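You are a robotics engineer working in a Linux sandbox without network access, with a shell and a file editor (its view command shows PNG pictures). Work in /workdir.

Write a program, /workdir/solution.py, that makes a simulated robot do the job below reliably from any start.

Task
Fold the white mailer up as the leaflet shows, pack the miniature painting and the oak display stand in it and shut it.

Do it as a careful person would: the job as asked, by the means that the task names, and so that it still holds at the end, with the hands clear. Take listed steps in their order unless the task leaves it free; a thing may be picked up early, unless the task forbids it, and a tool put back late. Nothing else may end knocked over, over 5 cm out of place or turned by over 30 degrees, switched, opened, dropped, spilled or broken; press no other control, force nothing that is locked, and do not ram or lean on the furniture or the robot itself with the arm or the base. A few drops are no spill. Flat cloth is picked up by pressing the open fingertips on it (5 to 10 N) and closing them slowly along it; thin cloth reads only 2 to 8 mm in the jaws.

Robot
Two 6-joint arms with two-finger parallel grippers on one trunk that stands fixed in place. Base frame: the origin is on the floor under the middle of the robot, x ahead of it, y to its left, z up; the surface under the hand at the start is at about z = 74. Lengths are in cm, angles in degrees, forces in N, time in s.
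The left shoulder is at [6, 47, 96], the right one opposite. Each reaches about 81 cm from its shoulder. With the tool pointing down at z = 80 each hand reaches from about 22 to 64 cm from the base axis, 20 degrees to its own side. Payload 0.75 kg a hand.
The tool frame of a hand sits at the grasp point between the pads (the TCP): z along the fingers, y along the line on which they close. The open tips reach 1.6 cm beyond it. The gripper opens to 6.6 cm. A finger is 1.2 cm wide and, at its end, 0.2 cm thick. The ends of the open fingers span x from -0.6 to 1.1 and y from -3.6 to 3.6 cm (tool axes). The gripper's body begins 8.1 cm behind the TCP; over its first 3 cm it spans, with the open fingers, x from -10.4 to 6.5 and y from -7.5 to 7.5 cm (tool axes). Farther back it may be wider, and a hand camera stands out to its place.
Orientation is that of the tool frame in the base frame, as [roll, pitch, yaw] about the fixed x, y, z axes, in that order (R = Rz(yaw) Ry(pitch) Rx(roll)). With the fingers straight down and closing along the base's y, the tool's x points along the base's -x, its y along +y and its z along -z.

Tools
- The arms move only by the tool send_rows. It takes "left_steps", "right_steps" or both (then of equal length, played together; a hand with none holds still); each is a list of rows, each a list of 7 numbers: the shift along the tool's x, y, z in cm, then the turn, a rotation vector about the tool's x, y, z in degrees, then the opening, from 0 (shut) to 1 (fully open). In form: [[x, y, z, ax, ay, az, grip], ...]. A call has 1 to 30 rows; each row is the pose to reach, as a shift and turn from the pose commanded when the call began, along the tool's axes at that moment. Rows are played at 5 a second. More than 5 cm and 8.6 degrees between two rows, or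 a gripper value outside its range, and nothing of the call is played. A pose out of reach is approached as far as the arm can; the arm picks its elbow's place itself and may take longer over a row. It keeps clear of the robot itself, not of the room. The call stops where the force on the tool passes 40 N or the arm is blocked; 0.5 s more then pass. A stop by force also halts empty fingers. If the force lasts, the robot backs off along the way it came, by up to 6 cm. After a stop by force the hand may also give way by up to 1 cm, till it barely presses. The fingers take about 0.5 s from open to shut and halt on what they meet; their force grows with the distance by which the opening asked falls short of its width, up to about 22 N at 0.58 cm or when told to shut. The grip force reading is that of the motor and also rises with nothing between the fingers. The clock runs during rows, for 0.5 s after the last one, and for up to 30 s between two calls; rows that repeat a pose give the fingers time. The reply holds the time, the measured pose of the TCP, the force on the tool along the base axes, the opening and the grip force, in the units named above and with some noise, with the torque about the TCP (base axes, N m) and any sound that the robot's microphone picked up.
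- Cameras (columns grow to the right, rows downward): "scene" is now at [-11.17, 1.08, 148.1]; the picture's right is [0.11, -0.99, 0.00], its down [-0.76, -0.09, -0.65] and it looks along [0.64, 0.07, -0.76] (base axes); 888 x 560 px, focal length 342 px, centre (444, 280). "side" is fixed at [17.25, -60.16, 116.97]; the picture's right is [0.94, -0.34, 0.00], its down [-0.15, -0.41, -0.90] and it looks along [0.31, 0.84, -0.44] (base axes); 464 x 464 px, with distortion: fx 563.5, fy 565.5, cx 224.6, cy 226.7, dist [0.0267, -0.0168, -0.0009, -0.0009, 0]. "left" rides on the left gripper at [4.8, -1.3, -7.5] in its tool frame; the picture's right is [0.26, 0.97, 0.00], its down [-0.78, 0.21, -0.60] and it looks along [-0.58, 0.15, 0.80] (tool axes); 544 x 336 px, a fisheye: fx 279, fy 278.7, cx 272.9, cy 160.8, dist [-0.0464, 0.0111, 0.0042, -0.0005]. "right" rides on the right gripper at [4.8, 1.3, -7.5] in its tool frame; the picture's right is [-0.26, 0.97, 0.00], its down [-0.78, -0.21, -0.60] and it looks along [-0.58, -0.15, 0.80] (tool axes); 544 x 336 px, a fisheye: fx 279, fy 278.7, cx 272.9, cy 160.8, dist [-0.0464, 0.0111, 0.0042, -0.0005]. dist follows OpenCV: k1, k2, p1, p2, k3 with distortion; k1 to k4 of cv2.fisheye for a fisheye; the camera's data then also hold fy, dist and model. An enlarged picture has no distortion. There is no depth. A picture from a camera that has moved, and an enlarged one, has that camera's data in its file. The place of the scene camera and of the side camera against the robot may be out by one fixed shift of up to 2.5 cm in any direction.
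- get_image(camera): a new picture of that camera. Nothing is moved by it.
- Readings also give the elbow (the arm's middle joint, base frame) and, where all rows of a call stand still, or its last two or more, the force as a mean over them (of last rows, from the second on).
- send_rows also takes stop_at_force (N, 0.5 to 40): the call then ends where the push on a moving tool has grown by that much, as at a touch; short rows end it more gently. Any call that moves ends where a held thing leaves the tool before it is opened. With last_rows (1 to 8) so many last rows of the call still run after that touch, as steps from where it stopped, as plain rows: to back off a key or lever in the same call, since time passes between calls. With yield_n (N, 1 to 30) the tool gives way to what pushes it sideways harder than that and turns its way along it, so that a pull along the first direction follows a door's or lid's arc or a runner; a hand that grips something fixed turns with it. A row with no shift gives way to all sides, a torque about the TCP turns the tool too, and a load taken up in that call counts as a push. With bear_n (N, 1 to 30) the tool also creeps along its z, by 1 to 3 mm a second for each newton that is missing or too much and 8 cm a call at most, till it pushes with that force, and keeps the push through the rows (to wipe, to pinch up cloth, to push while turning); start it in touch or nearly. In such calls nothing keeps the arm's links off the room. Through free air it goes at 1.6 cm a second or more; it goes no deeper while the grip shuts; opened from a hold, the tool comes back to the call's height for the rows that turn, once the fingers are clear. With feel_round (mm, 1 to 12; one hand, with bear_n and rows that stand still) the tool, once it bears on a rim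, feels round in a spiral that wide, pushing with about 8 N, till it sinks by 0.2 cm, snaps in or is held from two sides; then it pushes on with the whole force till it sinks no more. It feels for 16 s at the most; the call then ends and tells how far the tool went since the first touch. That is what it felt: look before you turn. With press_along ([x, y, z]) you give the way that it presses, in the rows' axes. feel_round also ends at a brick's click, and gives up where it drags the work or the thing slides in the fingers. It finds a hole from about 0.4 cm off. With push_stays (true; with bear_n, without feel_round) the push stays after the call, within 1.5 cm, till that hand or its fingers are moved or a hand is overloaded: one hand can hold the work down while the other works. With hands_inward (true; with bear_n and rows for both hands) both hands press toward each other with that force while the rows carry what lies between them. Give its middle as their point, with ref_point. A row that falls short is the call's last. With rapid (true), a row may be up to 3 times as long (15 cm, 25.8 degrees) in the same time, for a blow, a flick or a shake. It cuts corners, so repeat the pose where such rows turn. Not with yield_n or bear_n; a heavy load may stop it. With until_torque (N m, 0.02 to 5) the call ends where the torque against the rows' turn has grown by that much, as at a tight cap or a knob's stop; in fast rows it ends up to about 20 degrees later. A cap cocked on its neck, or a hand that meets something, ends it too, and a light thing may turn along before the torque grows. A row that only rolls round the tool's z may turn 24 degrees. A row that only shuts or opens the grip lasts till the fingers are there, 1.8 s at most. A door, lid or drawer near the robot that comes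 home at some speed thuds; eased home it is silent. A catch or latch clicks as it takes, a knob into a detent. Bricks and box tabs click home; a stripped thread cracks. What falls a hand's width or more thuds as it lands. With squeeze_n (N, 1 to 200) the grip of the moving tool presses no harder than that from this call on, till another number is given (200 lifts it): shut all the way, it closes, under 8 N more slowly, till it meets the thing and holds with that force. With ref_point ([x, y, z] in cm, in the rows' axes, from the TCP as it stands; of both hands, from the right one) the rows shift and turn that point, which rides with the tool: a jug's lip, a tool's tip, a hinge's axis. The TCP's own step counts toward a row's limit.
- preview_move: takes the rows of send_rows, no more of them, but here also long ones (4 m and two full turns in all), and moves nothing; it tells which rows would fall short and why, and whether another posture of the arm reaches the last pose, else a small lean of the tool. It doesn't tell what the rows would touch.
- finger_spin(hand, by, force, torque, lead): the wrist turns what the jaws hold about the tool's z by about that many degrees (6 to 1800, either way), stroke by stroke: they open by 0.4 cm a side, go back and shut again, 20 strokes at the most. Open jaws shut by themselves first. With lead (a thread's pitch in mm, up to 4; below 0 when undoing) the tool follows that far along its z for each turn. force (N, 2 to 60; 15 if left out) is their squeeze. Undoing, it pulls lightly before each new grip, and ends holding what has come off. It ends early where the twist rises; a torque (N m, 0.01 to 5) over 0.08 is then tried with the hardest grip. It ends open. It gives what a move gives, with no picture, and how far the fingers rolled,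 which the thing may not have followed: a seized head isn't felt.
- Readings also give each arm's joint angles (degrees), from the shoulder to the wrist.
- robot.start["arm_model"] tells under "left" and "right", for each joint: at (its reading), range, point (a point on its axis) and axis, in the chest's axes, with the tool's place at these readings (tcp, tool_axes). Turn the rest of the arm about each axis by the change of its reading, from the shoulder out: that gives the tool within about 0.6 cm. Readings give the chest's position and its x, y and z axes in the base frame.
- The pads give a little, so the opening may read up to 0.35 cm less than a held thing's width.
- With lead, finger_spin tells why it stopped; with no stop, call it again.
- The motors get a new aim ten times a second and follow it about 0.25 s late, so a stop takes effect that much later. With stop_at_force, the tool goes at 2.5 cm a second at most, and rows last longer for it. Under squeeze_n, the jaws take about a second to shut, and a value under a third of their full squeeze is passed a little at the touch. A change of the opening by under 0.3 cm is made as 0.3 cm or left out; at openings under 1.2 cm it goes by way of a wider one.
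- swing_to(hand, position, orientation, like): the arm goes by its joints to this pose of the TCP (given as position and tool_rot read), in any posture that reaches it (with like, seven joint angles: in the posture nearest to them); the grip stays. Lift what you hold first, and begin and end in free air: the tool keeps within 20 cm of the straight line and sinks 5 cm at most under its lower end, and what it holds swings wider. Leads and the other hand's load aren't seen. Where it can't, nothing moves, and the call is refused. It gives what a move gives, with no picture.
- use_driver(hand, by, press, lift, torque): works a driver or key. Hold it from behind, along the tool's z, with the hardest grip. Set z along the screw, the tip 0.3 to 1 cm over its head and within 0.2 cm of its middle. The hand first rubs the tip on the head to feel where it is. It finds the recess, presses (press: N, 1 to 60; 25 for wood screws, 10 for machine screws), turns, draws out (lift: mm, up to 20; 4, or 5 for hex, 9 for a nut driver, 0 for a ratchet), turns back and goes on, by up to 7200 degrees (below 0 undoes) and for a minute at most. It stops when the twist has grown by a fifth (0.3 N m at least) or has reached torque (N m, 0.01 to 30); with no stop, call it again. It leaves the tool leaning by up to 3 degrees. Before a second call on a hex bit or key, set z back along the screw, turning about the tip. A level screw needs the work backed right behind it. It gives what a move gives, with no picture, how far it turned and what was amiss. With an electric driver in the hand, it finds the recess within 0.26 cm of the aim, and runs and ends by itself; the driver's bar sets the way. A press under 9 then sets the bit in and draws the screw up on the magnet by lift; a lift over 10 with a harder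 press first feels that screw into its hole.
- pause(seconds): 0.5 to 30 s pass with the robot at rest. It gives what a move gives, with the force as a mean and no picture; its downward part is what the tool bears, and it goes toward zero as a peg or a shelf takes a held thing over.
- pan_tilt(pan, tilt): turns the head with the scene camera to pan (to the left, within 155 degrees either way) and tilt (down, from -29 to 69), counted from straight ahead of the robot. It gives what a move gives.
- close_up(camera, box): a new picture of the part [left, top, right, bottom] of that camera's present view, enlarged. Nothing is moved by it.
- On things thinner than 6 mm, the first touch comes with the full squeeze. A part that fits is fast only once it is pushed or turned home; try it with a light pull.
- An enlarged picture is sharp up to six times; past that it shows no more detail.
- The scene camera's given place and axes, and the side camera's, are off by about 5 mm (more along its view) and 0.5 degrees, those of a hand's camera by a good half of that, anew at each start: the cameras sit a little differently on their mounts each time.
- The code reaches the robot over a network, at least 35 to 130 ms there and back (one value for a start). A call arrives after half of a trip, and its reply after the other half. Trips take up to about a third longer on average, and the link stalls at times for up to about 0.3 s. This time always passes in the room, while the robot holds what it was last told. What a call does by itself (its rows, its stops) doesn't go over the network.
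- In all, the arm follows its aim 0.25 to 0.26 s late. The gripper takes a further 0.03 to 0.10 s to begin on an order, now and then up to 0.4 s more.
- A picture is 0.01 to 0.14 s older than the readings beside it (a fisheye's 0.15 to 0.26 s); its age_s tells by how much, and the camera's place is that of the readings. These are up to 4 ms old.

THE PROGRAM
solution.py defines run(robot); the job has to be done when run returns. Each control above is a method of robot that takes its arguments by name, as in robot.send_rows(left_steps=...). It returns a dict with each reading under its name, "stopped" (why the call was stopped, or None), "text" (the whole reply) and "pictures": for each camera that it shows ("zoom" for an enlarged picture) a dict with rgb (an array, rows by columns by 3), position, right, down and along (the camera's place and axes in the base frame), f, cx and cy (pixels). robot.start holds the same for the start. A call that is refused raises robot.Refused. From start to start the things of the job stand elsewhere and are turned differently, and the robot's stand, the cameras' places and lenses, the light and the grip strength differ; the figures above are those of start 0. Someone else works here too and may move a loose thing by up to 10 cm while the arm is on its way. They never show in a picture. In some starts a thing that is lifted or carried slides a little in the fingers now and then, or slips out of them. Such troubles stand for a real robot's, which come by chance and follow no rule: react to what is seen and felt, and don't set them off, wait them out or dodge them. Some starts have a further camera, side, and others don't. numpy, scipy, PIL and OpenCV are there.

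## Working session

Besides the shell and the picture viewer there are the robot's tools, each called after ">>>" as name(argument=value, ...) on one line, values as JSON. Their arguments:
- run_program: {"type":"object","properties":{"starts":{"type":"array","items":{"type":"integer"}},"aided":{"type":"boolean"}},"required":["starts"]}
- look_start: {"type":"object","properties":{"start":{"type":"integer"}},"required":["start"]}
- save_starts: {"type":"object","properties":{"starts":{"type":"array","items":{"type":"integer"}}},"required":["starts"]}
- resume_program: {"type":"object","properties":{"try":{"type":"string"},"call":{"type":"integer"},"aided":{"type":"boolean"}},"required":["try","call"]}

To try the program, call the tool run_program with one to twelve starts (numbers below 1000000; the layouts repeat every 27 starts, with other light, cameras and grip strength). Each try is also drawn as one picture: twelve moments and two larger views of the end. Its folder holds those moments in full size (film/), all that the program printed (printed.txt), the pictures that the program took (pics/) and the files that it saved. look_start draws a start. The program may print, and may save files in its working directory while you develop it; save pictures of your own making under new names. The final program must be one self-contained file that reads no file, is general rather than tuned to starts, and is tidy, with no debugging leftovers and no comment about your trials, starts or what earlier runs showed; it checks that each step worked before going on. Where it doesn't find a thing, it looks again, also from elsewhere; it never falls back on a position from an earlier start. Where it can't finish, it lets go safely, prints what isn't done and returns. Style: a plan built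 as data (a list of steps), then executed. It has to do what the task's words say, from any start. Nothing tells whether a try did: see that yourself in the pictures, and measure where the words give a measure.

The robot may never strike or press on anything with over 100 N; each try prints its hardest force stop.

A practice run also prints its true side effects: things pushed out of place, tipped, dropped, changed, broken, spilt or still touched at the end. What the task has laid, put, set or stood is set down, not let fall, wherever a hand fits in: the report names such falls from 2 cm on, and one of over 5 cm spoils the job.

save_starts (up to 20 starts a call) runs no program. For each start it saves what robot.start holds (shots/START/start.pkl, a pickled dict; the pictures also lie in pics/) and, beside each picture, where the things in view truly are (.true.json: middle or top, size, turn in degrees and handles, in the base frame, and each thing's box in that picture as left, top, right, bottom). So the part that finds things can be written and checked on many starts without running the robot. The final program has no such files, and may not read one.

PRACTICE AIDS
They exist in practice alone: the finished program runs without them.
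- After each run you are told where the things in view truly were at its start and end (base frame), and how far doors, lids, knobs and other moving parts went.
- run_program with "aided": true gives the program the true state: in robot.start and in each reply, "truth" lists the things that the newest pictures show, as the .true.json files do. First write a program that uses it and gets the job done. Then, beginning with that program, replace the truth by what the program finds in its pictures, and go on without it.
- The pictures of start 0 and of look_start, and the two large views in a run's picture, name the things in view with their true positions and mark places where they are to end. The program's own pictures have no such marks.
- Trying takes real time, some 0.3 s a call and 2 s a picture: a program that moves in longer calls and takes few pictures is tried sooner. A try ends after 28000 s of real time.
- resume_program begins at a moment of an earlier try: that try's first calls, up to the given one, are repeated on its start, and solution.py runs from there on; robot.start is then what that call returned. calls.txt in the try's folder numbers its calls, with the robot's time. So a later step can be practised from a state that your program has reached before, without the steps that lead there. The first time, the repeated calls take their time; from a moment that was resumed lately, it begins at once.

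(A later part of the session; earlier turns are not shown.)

```bash
cd /workdir && for s in 1 3; do awk '/^== 12/,/^== 13/' runs/063_start$s/log.txt | cut -c1-190 | head -48; echo; done
```

```text
== 12 fold and lock the left side t=650
656 hold:4 l -3.49,-2.12,9.15 m-0.1,-0.1,-0.2 gap0.0 g19 F-10,-9,3 
  look#47 left ok 39 0.61 err -0.11,0.05,-0.04,-0.09,-0.03,0.63 at 37.41,3.91,-89.81 off -0.2,-0.1,-0.8
659 land:2 l -3.70,-2.27,1.27 m0.1,0.1,0.0 gap0.0 g19 F-4,-3,6 
660 land:3 l -3.64,-2.04,0.38 m0.0,-0.2,-0.1 gap0.0 g19 F-3,-2,3 
  touched left 0.38 -> 0.42
661 hold:7 l -3.65,-2.05,0.32 m0.0,-0.1,-0.0 gap0.0 g19 F-12,-9,21 
665 brace:11 r 9.42,1.37,3.63 m-0.1,-0.1,-0.0 gap3.51 g0 F13,-5,8 
666 brace:12 r 9.19,4.10,3.64 m0.1,0.1,-0.0 gap3.51 g0 F14,-8,6 f=89
668 grip:2 r 9.07,4.28,3.68 m-0.1,-0.1,-0.1 gap1.71 g0 F14,-7,7 f=91
672 brace:14 r 8.76,3.67,2.75 m0.2,0.2,-0.3 gap0.3 g10 F9,-9,14 b=84 f=87 RbE=94
673 grip:2 r 8.81,3.64,2.48 m0.2,0.3,-0.1 gap0.21 g18 F10,-10,20 box 37.7,4.0,-88 b=88
676 rise:2 l -3.61,-2.09,13.58 m0.0,-0.1,0.4 gap0.0 g19 F-1,0,-8 
681 aside:3 l -26.99,-1.31,18.99 m-0.1,-0.0,0.0 gap6.57 g0 F5,13,-2 
  look#48 scene ok 218 0.78 err 0.00,0.02,-0.01,-0.01,0.01,0.01 at 37.49,3.97,-88.54 off -0.2,-0.1,-0.5 f=86/86 b=89/88 lid=1/0
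687 hold:4 l -3.58,-2.11,8.96 m-0.0,-0.1,0.0 gap0.0 g23 F-11,-8,2 
  look#49 left NO 31 0.49 err -0.12,0.19,0.01,-0.03,-0.07,0.81 at 37.49,3.97,-88.54 off -0.2,-0.1,-0.5
  look#50 scene ok 176 0.77 err 0.01,-0.01,-0.01,-0.01,0.00,-0.08 at 37.50,3.99,-88.46 off -0.2,-0.1,-0.5
689 land:2 l -3.64,-2.31,1.32 m0.0,0.1,-0.0 gap0.0 g23 F3,2,6 
691 land:3 l -3.59,-2.20,0.36 m-0.0,0.0,-0.1 gap0.0 g23 F-4,-3,5 
  touched left 0.36 -> 0.41
692 hold:7 l -3.55,-2.17,0.35 m-0.1,-0.0,-0.1 gap0.0 g23 F-9,-7,24 RbE=92
693 brace:12 r 9.42,4.19,2.88 m-0.1,0.3,0.7 gap3.63 g0 F-11,5,-4 b=82 f=90 RbE=81 RfE=70
694 grip:2 r 9.01,4.46,3.33 m-0.0,0.0,0.3 gap1.53 g0 F4,-3,-7 f=92
698 brace:14 r 9.02,4.15,2.38 m-0.0,0.0,0.0 gap0.3 g7 F11,-8,13 b=92 RbE=91
699 grip:2 r 9.01,4.17,2.37 m-0.0,-0.0,0.0 gap0.21 g20 F11,-6,10 
702 rise:2 l -3.55,-2.12,13.65 m-0.0,-0.1,0.3 gap0.0 g23 F-0,-1,-9 
707 aside:3 l -27.01,-0.66,19.00 m-0.0,-0.1,-0.0 gap6.6 g0 F5,13,-2 box 37.9,4.1,-88
  look#51 scene ok 230 0.78 err 0.00,0.02,-0.01,-0.01,0.00,0.02 at 37.62,4.03,-88.04 off -0.3,-0.1,-0.0 f=91/92 b=92/92 lid=1/-0
  look#52 scene ok 236 0.80 err 0.03,-0.03,-0.00,-0.01,0.01,-0.09 at 37.63,4.02,-88.03 off -0.3,-0.1,-0.0 f=91/92 b=92/92 lid=1/-0 Lout=0/0 Ltop=2/0 Lin=22/23
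711 raise_side:11 l -24.05,-1.88,5.98 o10.77 m0.0,0.1,0.0 gap6.6 g0 F-1,2,6 
712 raise_side:12 l -22.48,-1.93,0.89 o5.70 m-0.1,0.1,0.0 gap6.6 g0 F-3,-7,8 
717 raise_side:13 l -9.60,-1.19,7.94 o12.65 m1.1,-0.6,0.6 gap6.6 g0 F-22,-9,4 box 38.4,3.6,-88 tilt1 b=90 LbE=89 LfE=89 Lin=-25 Lout=86 Ltop=-8 LW=31
  wait box 38.5,3.6,-88 tilt2 Rout=2
724 raise_side:17 l -21.39,-2.58,9.35 o14.17 m-0.1,-0.1,0.1 gap6.6 g0 F5,10,-8 box 38.0,3.8,-87 Lin=-1 Ltop=-0 LW=18
727 aside:3 l -26.90,-0.64,19.10 m-0.1,-0.1,-0.1 gap6.6 g0 F-0,2,-9 LbE=87
  look#53 scene ok 186 0.65 err -0.00,0.00,0.00,-0.00,-0.00,-0.04 at 37.81,3.70,-87.14 off -0.1,-0.1,-0.1 f=91/92 b=92/91 lid=-1/-1 Lout=32/86 Ltop=-0/-0 Lin=22/-1
731 roll_side:13 l -19.01,-1.30,4.20 o1.83 m0.1,0.1,0.0 gap3.0 g0 F-4,-8,8 Lout=46
  ! send_rows ['stopped in row 22 (left hand): the force on the tool passed its limit at 40 N (the readings are from after the stop); the commanded pose is now the measured one']
738 roll_side:16 l -9.86,-0.15,7.09 m-0.1,-0.0,-0.1 gap3.9 g0 F-2,-1,-0 box 39.0,2.7,-87 LbE=90 Lin=-9 Lout=90 Ltop=12 LW=86 RbE=93
# Try 1 to fold and lock the left side: stopped in row 22 (left hand): the force on the tool passed its limit at 40 N (the readings are from after the stop); the commanded pose is now the me
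739 withdraw:5 l -10.16,0.18,7.06 m0.3,-0.3,0.0 gap5.34 g0 F-4,1,1 box 39.3,2.5,-88 tilt1 Ltop=14 LW=89
741 withdraw:11 l -13.17,-1.49,12.87 m0.6,-0.4,0.9 gap5.37 g0 F10,16,-15 box 38.1,4.6,-85 tilt15 b=92 Lin=0 Lout=68 Ltop=10 LW=48 RbE=89 Rtop=3
742 withdraw:11 l -13.12,-1.53,12.98 m0.5,-0.3,0.8 gap5.37 g0 F1,7,-17 box 38.0,4.6,-84 tilt15
  ! send_rows ['stopped in row 5 (left hand): the force on the tool passed its limit at 40 N (the readings are from after the stop); the commanded pose is now the measured one']
746 withdraw:11 l -19.37,-2.50,16.92 m-0.1,-0.0,-0.0 gap5.73 g1 F4,0,-4 box 36.7,8.3,-86 tilt26 b=90 LbE=83 LfE=88 Lin=20 Lout=28 Ltop=18 RbE=78
# Taking the left hand away: stopped in row 5 (left hand): the force on the tool passed its limit at 40 N (the readings are from after the stop); the commanded pose is now the measured one
748 withdraw:5 l -19.33,-2.49,16.95 m-0.0,-0.0,-0.0 gap6.6 g0 F-1,-2,-5 Lin=17 Lout=33 Ltop=16

== 12 fold and lock the left side t=708
714 hold:4 l -3.77,-2.18,9.17 m0.2,-0.0,-0.2 gap0.0 g17 F-12,-9,2 
  look#52 left ok 44 0.66 err -0.09,0.15,-0.04,-0.12,-0.07,0.27 at 37.52,3.85,-89.86 off 0.3,-0.2,-0.9
716 land:2 l -3.87,-2.35,1.11 m0.3,0.1,0.2 gap0.0 g17 F-9,-8,5 
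718 land:3 l -3.49,-2.03,0.41 m-0.1,-0.2,-0.1 gap0.0 g17 F1,0,2 
  touched left 0.41 -> 0.43
719 hold:7 l -3.53,-2.03,0.40 m-0.1,-0.2,-0.1 gap0.0 g18 F4,5,14 
723 brace:11 r 9.19,1.31,3.67 m0.1,-0.1,-0.1 gap3.5 g0 F14,-6,7 
725 brace:12 r 9.19,4.13,3.65 m0.1,0.1,-0.0 gap3.5 g0 F13,-8,7 f=91
726 grip:2 r 8.97,4.18,3.64 m0.0,0.0,-0.0 gap1.1 g0 F9,-5,5 
730 brace:14 r 8.79,3.64,2.72 m0.2,0.2,-0.3 gap0.29 g10 F15,-12,15 b=80 f=89 RbE=93
732 grip:2 r 8.73,3.52,2.28 m0.3,0.4,0.1 gap0.22 g18 F16,-13,20 box 37.2,4.2,-88 b=87 f=87
735 rise:2 l -3.56,-1.99,13.71 m-0.0,-0.2,0.3 gap0.0 g17 F-2,-1,-8 
739 aside:3 l -27.19,-1.49,18.99 m0.0,0.0,0.0 gap6.6 g0 F5,12,-1 
  look#53 scene ok 236 0.83 err -0.00,0.02,-0.00,-0.01,0.00,0.01 at 37.60,4.12,-88.58 off 0.3,-0.1,-0.6 f=87/88 b=88/87 lid=0/-0
  look#54 scene ok 233 0.83 err 0.06,-0.01,-0.00,-0.01,0.00,-0.13 at 37.59,4.11,-88.50 off 0.3,-0.1,-0.5 f=87/88 b=87/87 lid=1/-0 Lout=1/0 Ltop=1/0 Lin=22/23
743 raise_side:11 l -23.92,-1.81,5.99 o10.78 m-0.1,0.0,0.0 gap6.6 g0 F-2,3,5 box 37.4,4.3,-88
745 raise_side:12 l -22.56,-1.53,0.89 o5.69 m-0.0,-0.3,0.0 gap6.6 g0 F-3,-8,8 
750 raise_side:13 l -8.65,-1.63,8.61 o13.41 m0.1,-0.2,-0.1 gap6.6 g0 F-11,-8,6 box 38.0,3.0,-85 b=90 LfE=88 Lin=32 Lout=75 Ltop=5 LW=7 RbE=97 RfE=96
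  wait LW=5
757 raise_side:17 l -21.40,-2.74,9.39 o14.21 m-0.1,0.1,0.0 gap6.6 g0 F6,9,-7 b=92 Lin=25 Ltop=1 LW=13 lid=-5
759 aside:3 l -26.74,-0.93,19.01 m-0.2,0.0,-0.0 gap6.6 g0 F-1,-0,-10 LbE=88
  look#55 scene ok 208 0.71 err -0.04,0.01,-0.00,0.01,0.01,0.13 at 38.27,2.88,-85.43 off 0.3,-0.1,-0.4 f=87/87 b=89/92 lid=1/-5 Lout=40/76 Ltop=2/1 Lin=23/25
764 roll_side:13 l -17.64,-0.97,5.74 o3.38 m0.1,-0.2,0.0 gap3.0 g0 F-5,-8,7 LfE=83 Lout=40
  ! send_rows ['stopped in row 21 (left hand): the force on the tool passed its limit at 40 N (the readings are from after the stop); the commanded pose is now the measured one']
771 roll_side:16 l -9.91,-0.42,6.39 m0.0,-0.1,-0.1 gap3.84 g0 F-4,-4,-2 box 38.6,1.9,-84 LfE=90 Lin=-7 Lout=90 Ltop=12 LW=86 RbE=99 RfE=106
# Try 1 to fold and lock the left side: stopped in row 21 (left hand): the force on the tool passed its limit at 40 N (the readings are from after the stop); the commanded pose is now the me
773 withdraw:5 l -10.21,-0.11,6.37 m0.3,-0.3,0.0 gap5.28 g0 F-1,1,1 box 38.8,1.7,-84 tilt1 LbE=90 Lin=-10 Ltop=14
775 withdraw:11 l -13.15,-1.82,12.29 m0.7,-0.3,0.9 gap5.33 g0 F11,13,-14 box 37.7,3.7,-81 tilt18 LbE=88 Lin=4 Lout=61 Ltop=11 RbE=90 RfE=109 Rout=14
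776 withdraw:11 l -12.88,-1.84,12.41 m0.5,-0.2,0.8 gap5.3 g0 F1,6,-15 Lout=63
777 withdraw:11 l -20.05,-2.36,16.39 m-1.0,0.3,0.8 gap5.52 g6 F29,17,-16 box 36.6,7.4,-83 tilt32 b=88 LbE=81 LfE=84 Lin=37 Lout=7 Ltop=18 RbE=70 RfE=87 Rout=8
  ! swing_to ['stopped (right hand): the held thing left the tool; the commanded pose is now the measured one']
# Taking the left hand away: stopped (right hand): the held thing left the tool; the commanded pose is now the measured one
782 withdraw:5 l -22.46,-1.60,16.89 m0.0,-0.0,-0.0 gap6.6 g0 F0,-3,-2 box 41.6,4.7,-95 tilt1 b=80 f=82 Lin=12 Ltop=11 RbE=85 RfE=81 Rout=1
783 withdraw:11 l -24.91,-2.78,23.80 m0.1,-0.1,0.1 gap6.6 g0 F1,-0,-10 
784 withdraw:11 l -24.87,-2.81,23.91 m0.1,-0.1,-0.0 gap6.6 g0 F-4,-6,-5 
785 withdraw:11 l -24.79,-2.84,27.78 m0.0,-0.0,0.1 gap6.6 g0 F1,-1,-9 
788 withdraw:5 r 8.26,3.70,3.39 m0.0,-0.1,-0.1 gap1.7 g0 F-2,0,-1 box 41.6,4.7,-95 RbE=83
789 withdraw:11 r 8.03,-1.30,8.42 m-0.1,-0.1,0.2 gap6.6 g0 F-15,8,-8 
790 withdraw:11 r 7.86,-1.32,11.92 m0.1,-0.1,0.1 gap6.6 g0 F3,-0,-9 
792 withdraw:11 r 20.98,-1.26,16.09 m0.0,-0.2,-0.1 gap6.6 g0 F-14,8,-4 Lout=21 LW=46
  look#56 scene ok 250 0.71 err -0.56,-0.06,-0.00,0.00,0.01,1.36 at 41.79,4.56,-94.95 off 0.2,-0.1,0.0 f=82/82 b=79/78 lid=0/-6 Lout=24/21 Ltop=-0/11 Lin=21/12
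802 hold:4 l -3.59,-2.09,9.08 m-0.0,-0.1,-0.1 gap0.0 g19 F-11,-13,1 
  look#57 left ok 36 0.59 err -0.10,0.12,0.04,0.03,-0.00,0.09 at 41.85,4.48,-95.02 off 0.3,-0.2,-0.0
805 land:2 l -3.52,-2.07,1.46 m-0.1,-0.1,-0.2 gap0.0 g19 F-4,-4,5 
807 land:3 l -3.55,-2.07,0.48 m-0.0,-0.1,-0.2 gap0.0 g19 F-1,-1,5 
  touched left 0.48 -> 0.47
808 hold:7 l -3.58,-2.12,0.36 m-0.0,-0.1,-0.1 gap0.0 g19 F-5,-8,17 
```

```bash
cd /workdir && for s in 5 12; do awk '/^== 14/,/^== 16/' runs/063_start$s/log.txt | cut -c1-190 | head -52; echo; done
```

```text
== 14 pack the painting t=800
  spot#56 painting scene 42.38,49.14,2.75 30 0.27 true 42.3,49.2,74.9,-179
804 take:2 l -45.23,7.40,11.23 m-0.0,0.2,-0.0 gap6.57 g0 F0,-14,-1 b=89
804 take:4 l -45.25,7.66,8.16 m-0.0,-0.1,0.0 gap6.57 g0 F-1,3,4 
  spot#57 painting left 42.35,49.25,0.56 40 0.48 true 42.3,49.2,74.9,-179
807 take:4 l -45.28,6.51,4.30 m-0.0,0.0,0.0 gap6.57 g0 F-1,3,5 
  spot#58 painting left 42.28,49.29,0.78 49 0.53 true 42.3,49.2,74.9,-179
809 take:9 l -45.34,5.95,2.72 m-0.0,0.1,-0.1 gap6.57 g0 F1,4,5 
810 take:10 l -45.38,5.46,0.29 m0.0,-0.0,0.2 gap6.57 g0 F1,3,4 
812 grip:2 l -45.38,5.16,0.36 m0.0,0.3,0.1 gap4.93 g14 F-0,-2,-2 
814 rise:2 l -45.45,5.33,2.77 m0.1,0.1,0.2 gap4.93 g17 F1,-3,-8 painting 42.5,49.3,77.3,-179
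819 pack:15 l -21.05,-4.04,3.68 m0.1,0.0,0.3 gap4.93 g17 F5,6,-5 painting 32.9,24.6,78.1,1
821 pack:17 l -13.14,-2.90,9.04 m0.1,-0.1,-0.0 gap4.93 g16 F-11,-8,0 painting 34.2,16.7,83.5,2
  look#59 left NO 28 0.34 err -0.61,0.07,0.15,0.08,0.22,0.57 at 38.01,3.80,-88.54 off 0.2,0.1,-0.5
  look#60 scene ok 173 0.77 err 0.00,0.01,0.00,-0.01,-0.00,-0.04 at 38.01,3.79,-88.51 off 0.2,0.1,-0.5
824 pack:19 l -2.59,-2.17,8.48 m-0.0,0.2,0.0 gap4.93 g16 F-15,-8,0 painting 35.2,6.1,82.9,2
  slide#61 -0.48
826 pack:21 l -2.74,1.07,7.38 m0.1,0.0,0.1 gap4.93 g16 F-15,-10,2 painting 38.5,6.4,81.9,2
829 pack:23 l -2.52,1.20,0.83 m-0.1,-0.1,-0.1 gap4.93 g17 F-1,-0,5 box 38.2,3.7,-89 painting 38.6,6.1,75.3,2
830 let_go:2 l -2.58,1.16,0.78 m-0.0,-0.1,-0.0 gap5.61 g0 F2,2,0 
831 let_go:3 l -2.66,1.05,3.31 m0.1,0.0,0.4 gap5.61 g0 F5,4,-7 
832 rise:2 l -2.73,1.11,11.47 m0.1,-0.0,0.5 gap5.61 g0 F-1,-1,-9 
837 aside:3 l -27.24,-1.16,18.94 m-0.0,-0.1,0.1 gap6.51 g0 F5,13,-0 
  look#62 scene ok 190 0.76 err 0.02,0.00,-0.00,-0.00,0.00,-0.10 at 38.42,3.81,-88.84 off 0.2,0.1,0.2 f=88/89 b=91/89 lid=-1/-0
  spot#63 painting scene 41.34,6.47,1.36 48 0.44 true 38.6,6.2,75.2,2
  look#64 scene ok 192 0.77 err 0.02,0.00,-0.00,-0.00,0.00,-0.07 at 38.42,3.81,-88.85 off 0.2,0.1,0.1 f=88/89 b=91/89 lid=-1/-0
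== 15 pack the stand t=840
846 hold_box:2 r 8.79,-2.26,10.13 m0.2,-0.1,-0.1 gap3.5 g0 F14,-7,2 
  look#65 right ok 47 0.55 err -0.05,0.16,-0.06,-0.11,0.19,0.09 at 38.44,3.69,-88.88 off 0.2,-0.0,0.1
848 hold_box:4 r 8.95,-2.41,3.74 m0.0,0.0,-0.1 gap3.5 g0 F-3,-0,5 
850 grip:2 r 9.11,-2.32,3.56 m-0.1,-0.1,0.0 gap0.87 g20 F11,-7,4 box 38.2,3.3,-88 painting 38.6,5.8,75.2,2
851 hold_box:6 r 9.03,-2.33,3.56 m-0.1,-0.1,0.0 gap0.87 g20 F13,-7,10 
852 shove:3 r 9.10,-2.14,3.56 m-0.1,-0.3,0.0 gap0.87 g21 F-3,4,-0 box 37.6,3.5,-90 painting 38.1,6.1,75.2,0
854 free_box:1 r 8.92,-2.29,3.58 m0.1,-0.1,0.0 gap3.47 g0 F-2,1,-0 box 37.5,3.5,-91
855 free_box:2 r 9.15,-2.43,9.69 m-0.2,0.0,0.3 gap3.47 g0 F1,-1,-9 
860 aside:3 r 31.06,-1.47,19.06 m-0.1,-0.0,-0.1 gap6.57 g0 F-6,13,-0 
  look#66 scene ok 175 0.75 err 0.03,0.00,0.00,-0.00,0.00,-0.16 at 37.69,3.63,-90.82 off 0.2,0.1,0.2 f=88/89 b=91/89 lid=-1/-0
  spot#67 stand scene 47.51,-25.35,0.96 37 0.44 true 47.6,-25.9,74.8,-179
863 take:2 r 28.81,12.30,11.52 m-0.0,0.0,-0.3 gap6.57 g0 F9,-21,-1 
864 take:4 r 28.81,12.29,8.25 m-0.0,0.0,-0.1 gap6.57 g0 F-2,4,5 
  spot#68 stand right 47.72,-25.64,1.16 36 0.49 true 47.6,-25.9,74.8,-179
866 take:4 r 29.05,11.35,4.28 m0.0,0.1,0.0 gap6.57 g0 F-1,5,4 
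  spot#69 stand right 47.67,-25.64,0.78 36 0.49 true 47.6,-25.9,74.8,-179
868 take:9 r 29.04,10.83,2.44 m0.1,0.1,0.1 gap6.57 g0 F-1,5,5 
869 take:10 r 29.19,10.39,0.41 m-0.1,0.0,0.0 gap6.57 g0 F2,-2,4 
870 grip:2 r 29.13,10.36,0.19 m-0.0,0.0,0.3 gap4.15 g13 F-8,18,-0 
872 rise:2 r 29.13,10.30,2.47 m0.0,0.1,0.5 gap4.15 g16 F1,-2,-9 stand 47.5,-25.9,77.1,-180 tilt1
878 pack:15 r 20.93,-3.83,3.94 m0.1,-0.2,0.1 gap4.15 g16 F-12,9,-7 box 32.3,4.6,-126 b=91 painting 34.0,6.3,75.2,-34 stand 33.3,-17.6,78.6,-1 tilt1
880 pack:17 r 13.19,-2.75,8.79 m-0.2,-0.3,0.2 gap4.15 g17 F14,-6,1 box 32.6,6.8,-128 painting 34.3,8.4,75.2,-36 stand 34.6,-9.9,83.5,-1 tilt1
  look#70 right NO 20 0.23 err 0.43,-0.19,0.28,0.04,-0.02,0.38 at 37.69,3.63,-90.82 off 5.1,-3.3,37.2
  look#71 scene NO 19 0.09 err 0.27,0.07,0.00,-0.00,0.00,0.16 at 37.69,3.63,-90.82 off 5.1,-3.3,37.2
# Try 1 to pack the stand: the mailer is not where it was

== 14 pack the painting t=848
854 hold_box:2 r 8.88,-2.27,10.14 m0.1,-0.1,-0.1 gap3.6 g0 F16,-10,2 b=89
  look#59 right ok 38 0.58 err -0.17,0.25,0.02,-0.02,0.03,-0.38 at 38.64,4.89,-87.24 off -0.2,0.2,0.8
857 hold_box:4 r 9.18,-2.22,3.61 m-0.2,-0.2,-0.0 gap3.6 g0 F-5,2,4 
858 grip:2 r 9.10,-2.32,3.53 m-0.1,-0.1,0.1 gap0.85 g24 F15,-8,4 box 38.5,4.4,-87
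860 hold_box:6 r 9.07,-2.34,3.49 m-0.1,-0.1,0.1 gap0.85 g24 F-13,11,4 
861 shove:3 r 9.11,-2.23,3.50 m-0.1,-0.2,0.1 gap0.85 g24 F-17,10,-3 box 37.6,3.5,-91
863 free_box:1 r 9.21,-2.29,3.53 m-0.2,-0.1,0.1 gap3.45 g0 F8,-3,-1 
864 free_box:2 r 8.94,-2.37,9.71 m0.0,-0.0,0.3 gap3.45 g0 F3,-1,-9 
869 aside:3 r 30.97,-1.26,19.34 m0.0,-0.2,-0.3 gap6.55 g0 F-8,14,-1 
  look#60 scene ok 213 0.85 err -0.02,0.00,-0.00,0.01,0.00,0.05 at 37.32,3.80,-90.15 off -0.2,0.4,0.9 f=88/89 b=92/89 lid=-3/-0
  spot#61 painting scene 41.74,48.73,-2.31 40 0.36 true 42.4,49.1,74.9,177
872 take:2 l -44.91,6.30,11.00 m0.0,0.1,0.2 gap6.55 g0 F1,-17,-1 
873 take:4 l -44.96,6.60,8.20 m0.1,-0.2,-0.0 gap6.55 g0 F-1,5,6 
  spot#62 painting left 41.67,49.21,-2.77 44 0.48 true 42.4,49.1,74.9,177
875 take:4 l -45.49,5.24,4.47 m0.1,0.0,-0.2 gap6.55 g0 F1,4,5 
  spot#63 painting left 41.61,49.22,-2.33 50 0.51 true 42.4,49.1,74.9,177
877 take:9 l -45.45,4.57,2.69 m0.0,0.2,-0.1 gap6.55 g0 F-0,5,5 
879 take:10 l -45.40,4.21,0.36 m-0.0,-0.0,0.1 gap6.55 g0 F-0,4,6 
880 grip:2 l -45.46,4.02,0.41 m0.0,0.2,0.0 gap4.92 g14 F-2,10,-3 
882 rise:2 l -45.44,4.16,2.74 m0.0,0.0,0.3 gap4.92 g14 F1,-3,-10 painting 42.5,49.0,77.2,177
888 pack:15 l -20.99,-3.88,3.93 m-0.0,-0.1,0.1 gap4.92 g14 F7,8,-4 painting 33.7,24.6,78.4,-1
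890 pack:17 l -13.22,-3.11,8.64 m0.2,0.1,0.4 gap4.92 g14 F-12,-7,0 painting 34.4,16.8,83.1,-1
  look#64 left NO 26 0.32 err 0.09,-0.12,0.04,0.35,-0.08,-0.32 at 37.32,3.80,-90.15 off -0.2,0.4,0.9
  look#65 scene ok 196 0.84 err -0.01,0.00,-0.00,0.01,0.00,0.01 at 37.33,3.80,-90.16 off -0.2,0.4,0.8
893 pack:19 l -2.41,-2.01,8.63 m-0.2,0.0,-0.1 gap4.92 g14 F-17,-8,0 painting 35.4,6.0,83.1,-1
  slide#66 -0.11
895 pack:21 l -2.50,0.74,7.68 m-0.1,-0.0,-0.2 gap4.92 g14 F-16,-10,1 painting 38.1,6.0,82.2,0 tilt1
898 pack:23 l -2.45,0.95,0.97 m-0.1,-0.2,-0.2 gap4.92 g13 F3,1,5 box 37.8,3.4,-91 painting 38.4,6.0,75.5,-1 tilt1
899 let_go:2 l -2.58,0.79,0.63 m-0.0,-0.1,0.1 gap5.62 g0 F11,6,-1 painting 38.4,6.0,75.2,-1
900 let_go:3 l -2.73,0.71,3.18 m0.1,0.0,0.6 gap5.62 g0 F-2,-1,-8 
902 rise:2 l -2.67,0.78,11.55 m0.1,-0.1,0.4 gap5.62 g0 F-2,-1,-9 
906 aside:3 l -27.17,-1.32,19.20 m-0.0,-0.1,-0.2 gap6.53 g0 F5,15,0 
  look#67 scene ok 210 0.83 err -0.01,0.00,-0.00,0.01,0.00,0.05 at 37.69,3.79,-90.36 off -0.1,0.4,0.6 f=88/89 b=92/89 lid=-3/-0
  spot#68 painting scene 40.64,6.57,-0.51 49 0.45 true 38.3,6.1,75.2,-1
  look#69 scene ok 211 0.84 err -0.00,0.00,-0.00,0.01,0.00,0.05 at 37.69,3.79,-90.37 off -0.1,0.4,0.6 f=88/89 b=92/89 lid=-3/-0
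== 15 pack the stand t=909
  spot#70 stand scene 47.83,-25.62,1.06 26 0.31 true 47.9,-25.9,74.8,0
913 take:2 r 29.41,12.25,11.11 m-0.1,0.2,0.1 gap6.55 g0 F8,-23,-2 
914 take:4 r 29.40,12.37,8.11 m-0.1,0.0,0.1 gap6.55 g0 F-2,5,6 
  spot#71 stand right 47.98,-25.54,0.51 33 0.45 true 47.9,-25.9,74.8,0
916 take:4 r 29.34,11.26,4.19 m-0.1,0.3,0.1 gap6.55 g0 F1,0,5 
  spot#72 stand right 48.00,-25.52,0.51 38 0.51 true 47.9,-25.9,74.8,0
919 take:9 r 29.41,10.88,2.53 m-0.2,0.2,0.0 gap6.55 g0 F-2,6,5 
920 take:10 r 29.38,10.57,0.22 m-0.1,-0.1,0.2 gap6.55 g0 F-2,5,5 
921 grip:2 r 29.14,10.24,0.18 m0.1,0.3,0.3 gap4.15 g14 F-10,22,-1 stand 47.7,-25.9,74.9,0
924 rise:2 r 29.20,10.35,2.59 m0.0,0.1,0.4 gap4.15 g14 F1,-2,-8 stand 47.9,-26.0,77.3,1
929 pack:15 r 20.88,-3.95,3.97 m0.1,-0.1,0.0 gap4.15 g14 F-11,9,-7 box 32.5,4.7,-126 b=91 lid=1 painting 34.3,6.6,75.2,-34 stand 33.5,-17.5,78.3,179 tilt1
931 pack:17 r 12.93,-3.02,8.64 m0.1,0.0,0.4 gap4.15 g14 F14,-8,1 box 32.8,7.2,-129 painting 34.7,9.0,75.2,-36 stand 34.7,-9.5,82.9,179 tilt1
  look#73 right NO 16 0.27 err -0.07,0.54,0.07,0.17,-0.54,-1.14 at 37.69,3.79,-90.37 off 4.8,-3.5,38.6
  look#74 scene NO 15 0.07 err 0.20,0.02,-0.00,-0.00,-0.00,0.56 at 37.69,3.79,-90.37 off 4.8,-3.5,38.6
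# Try 1 to pack the stand: the mailer is not where it was
```

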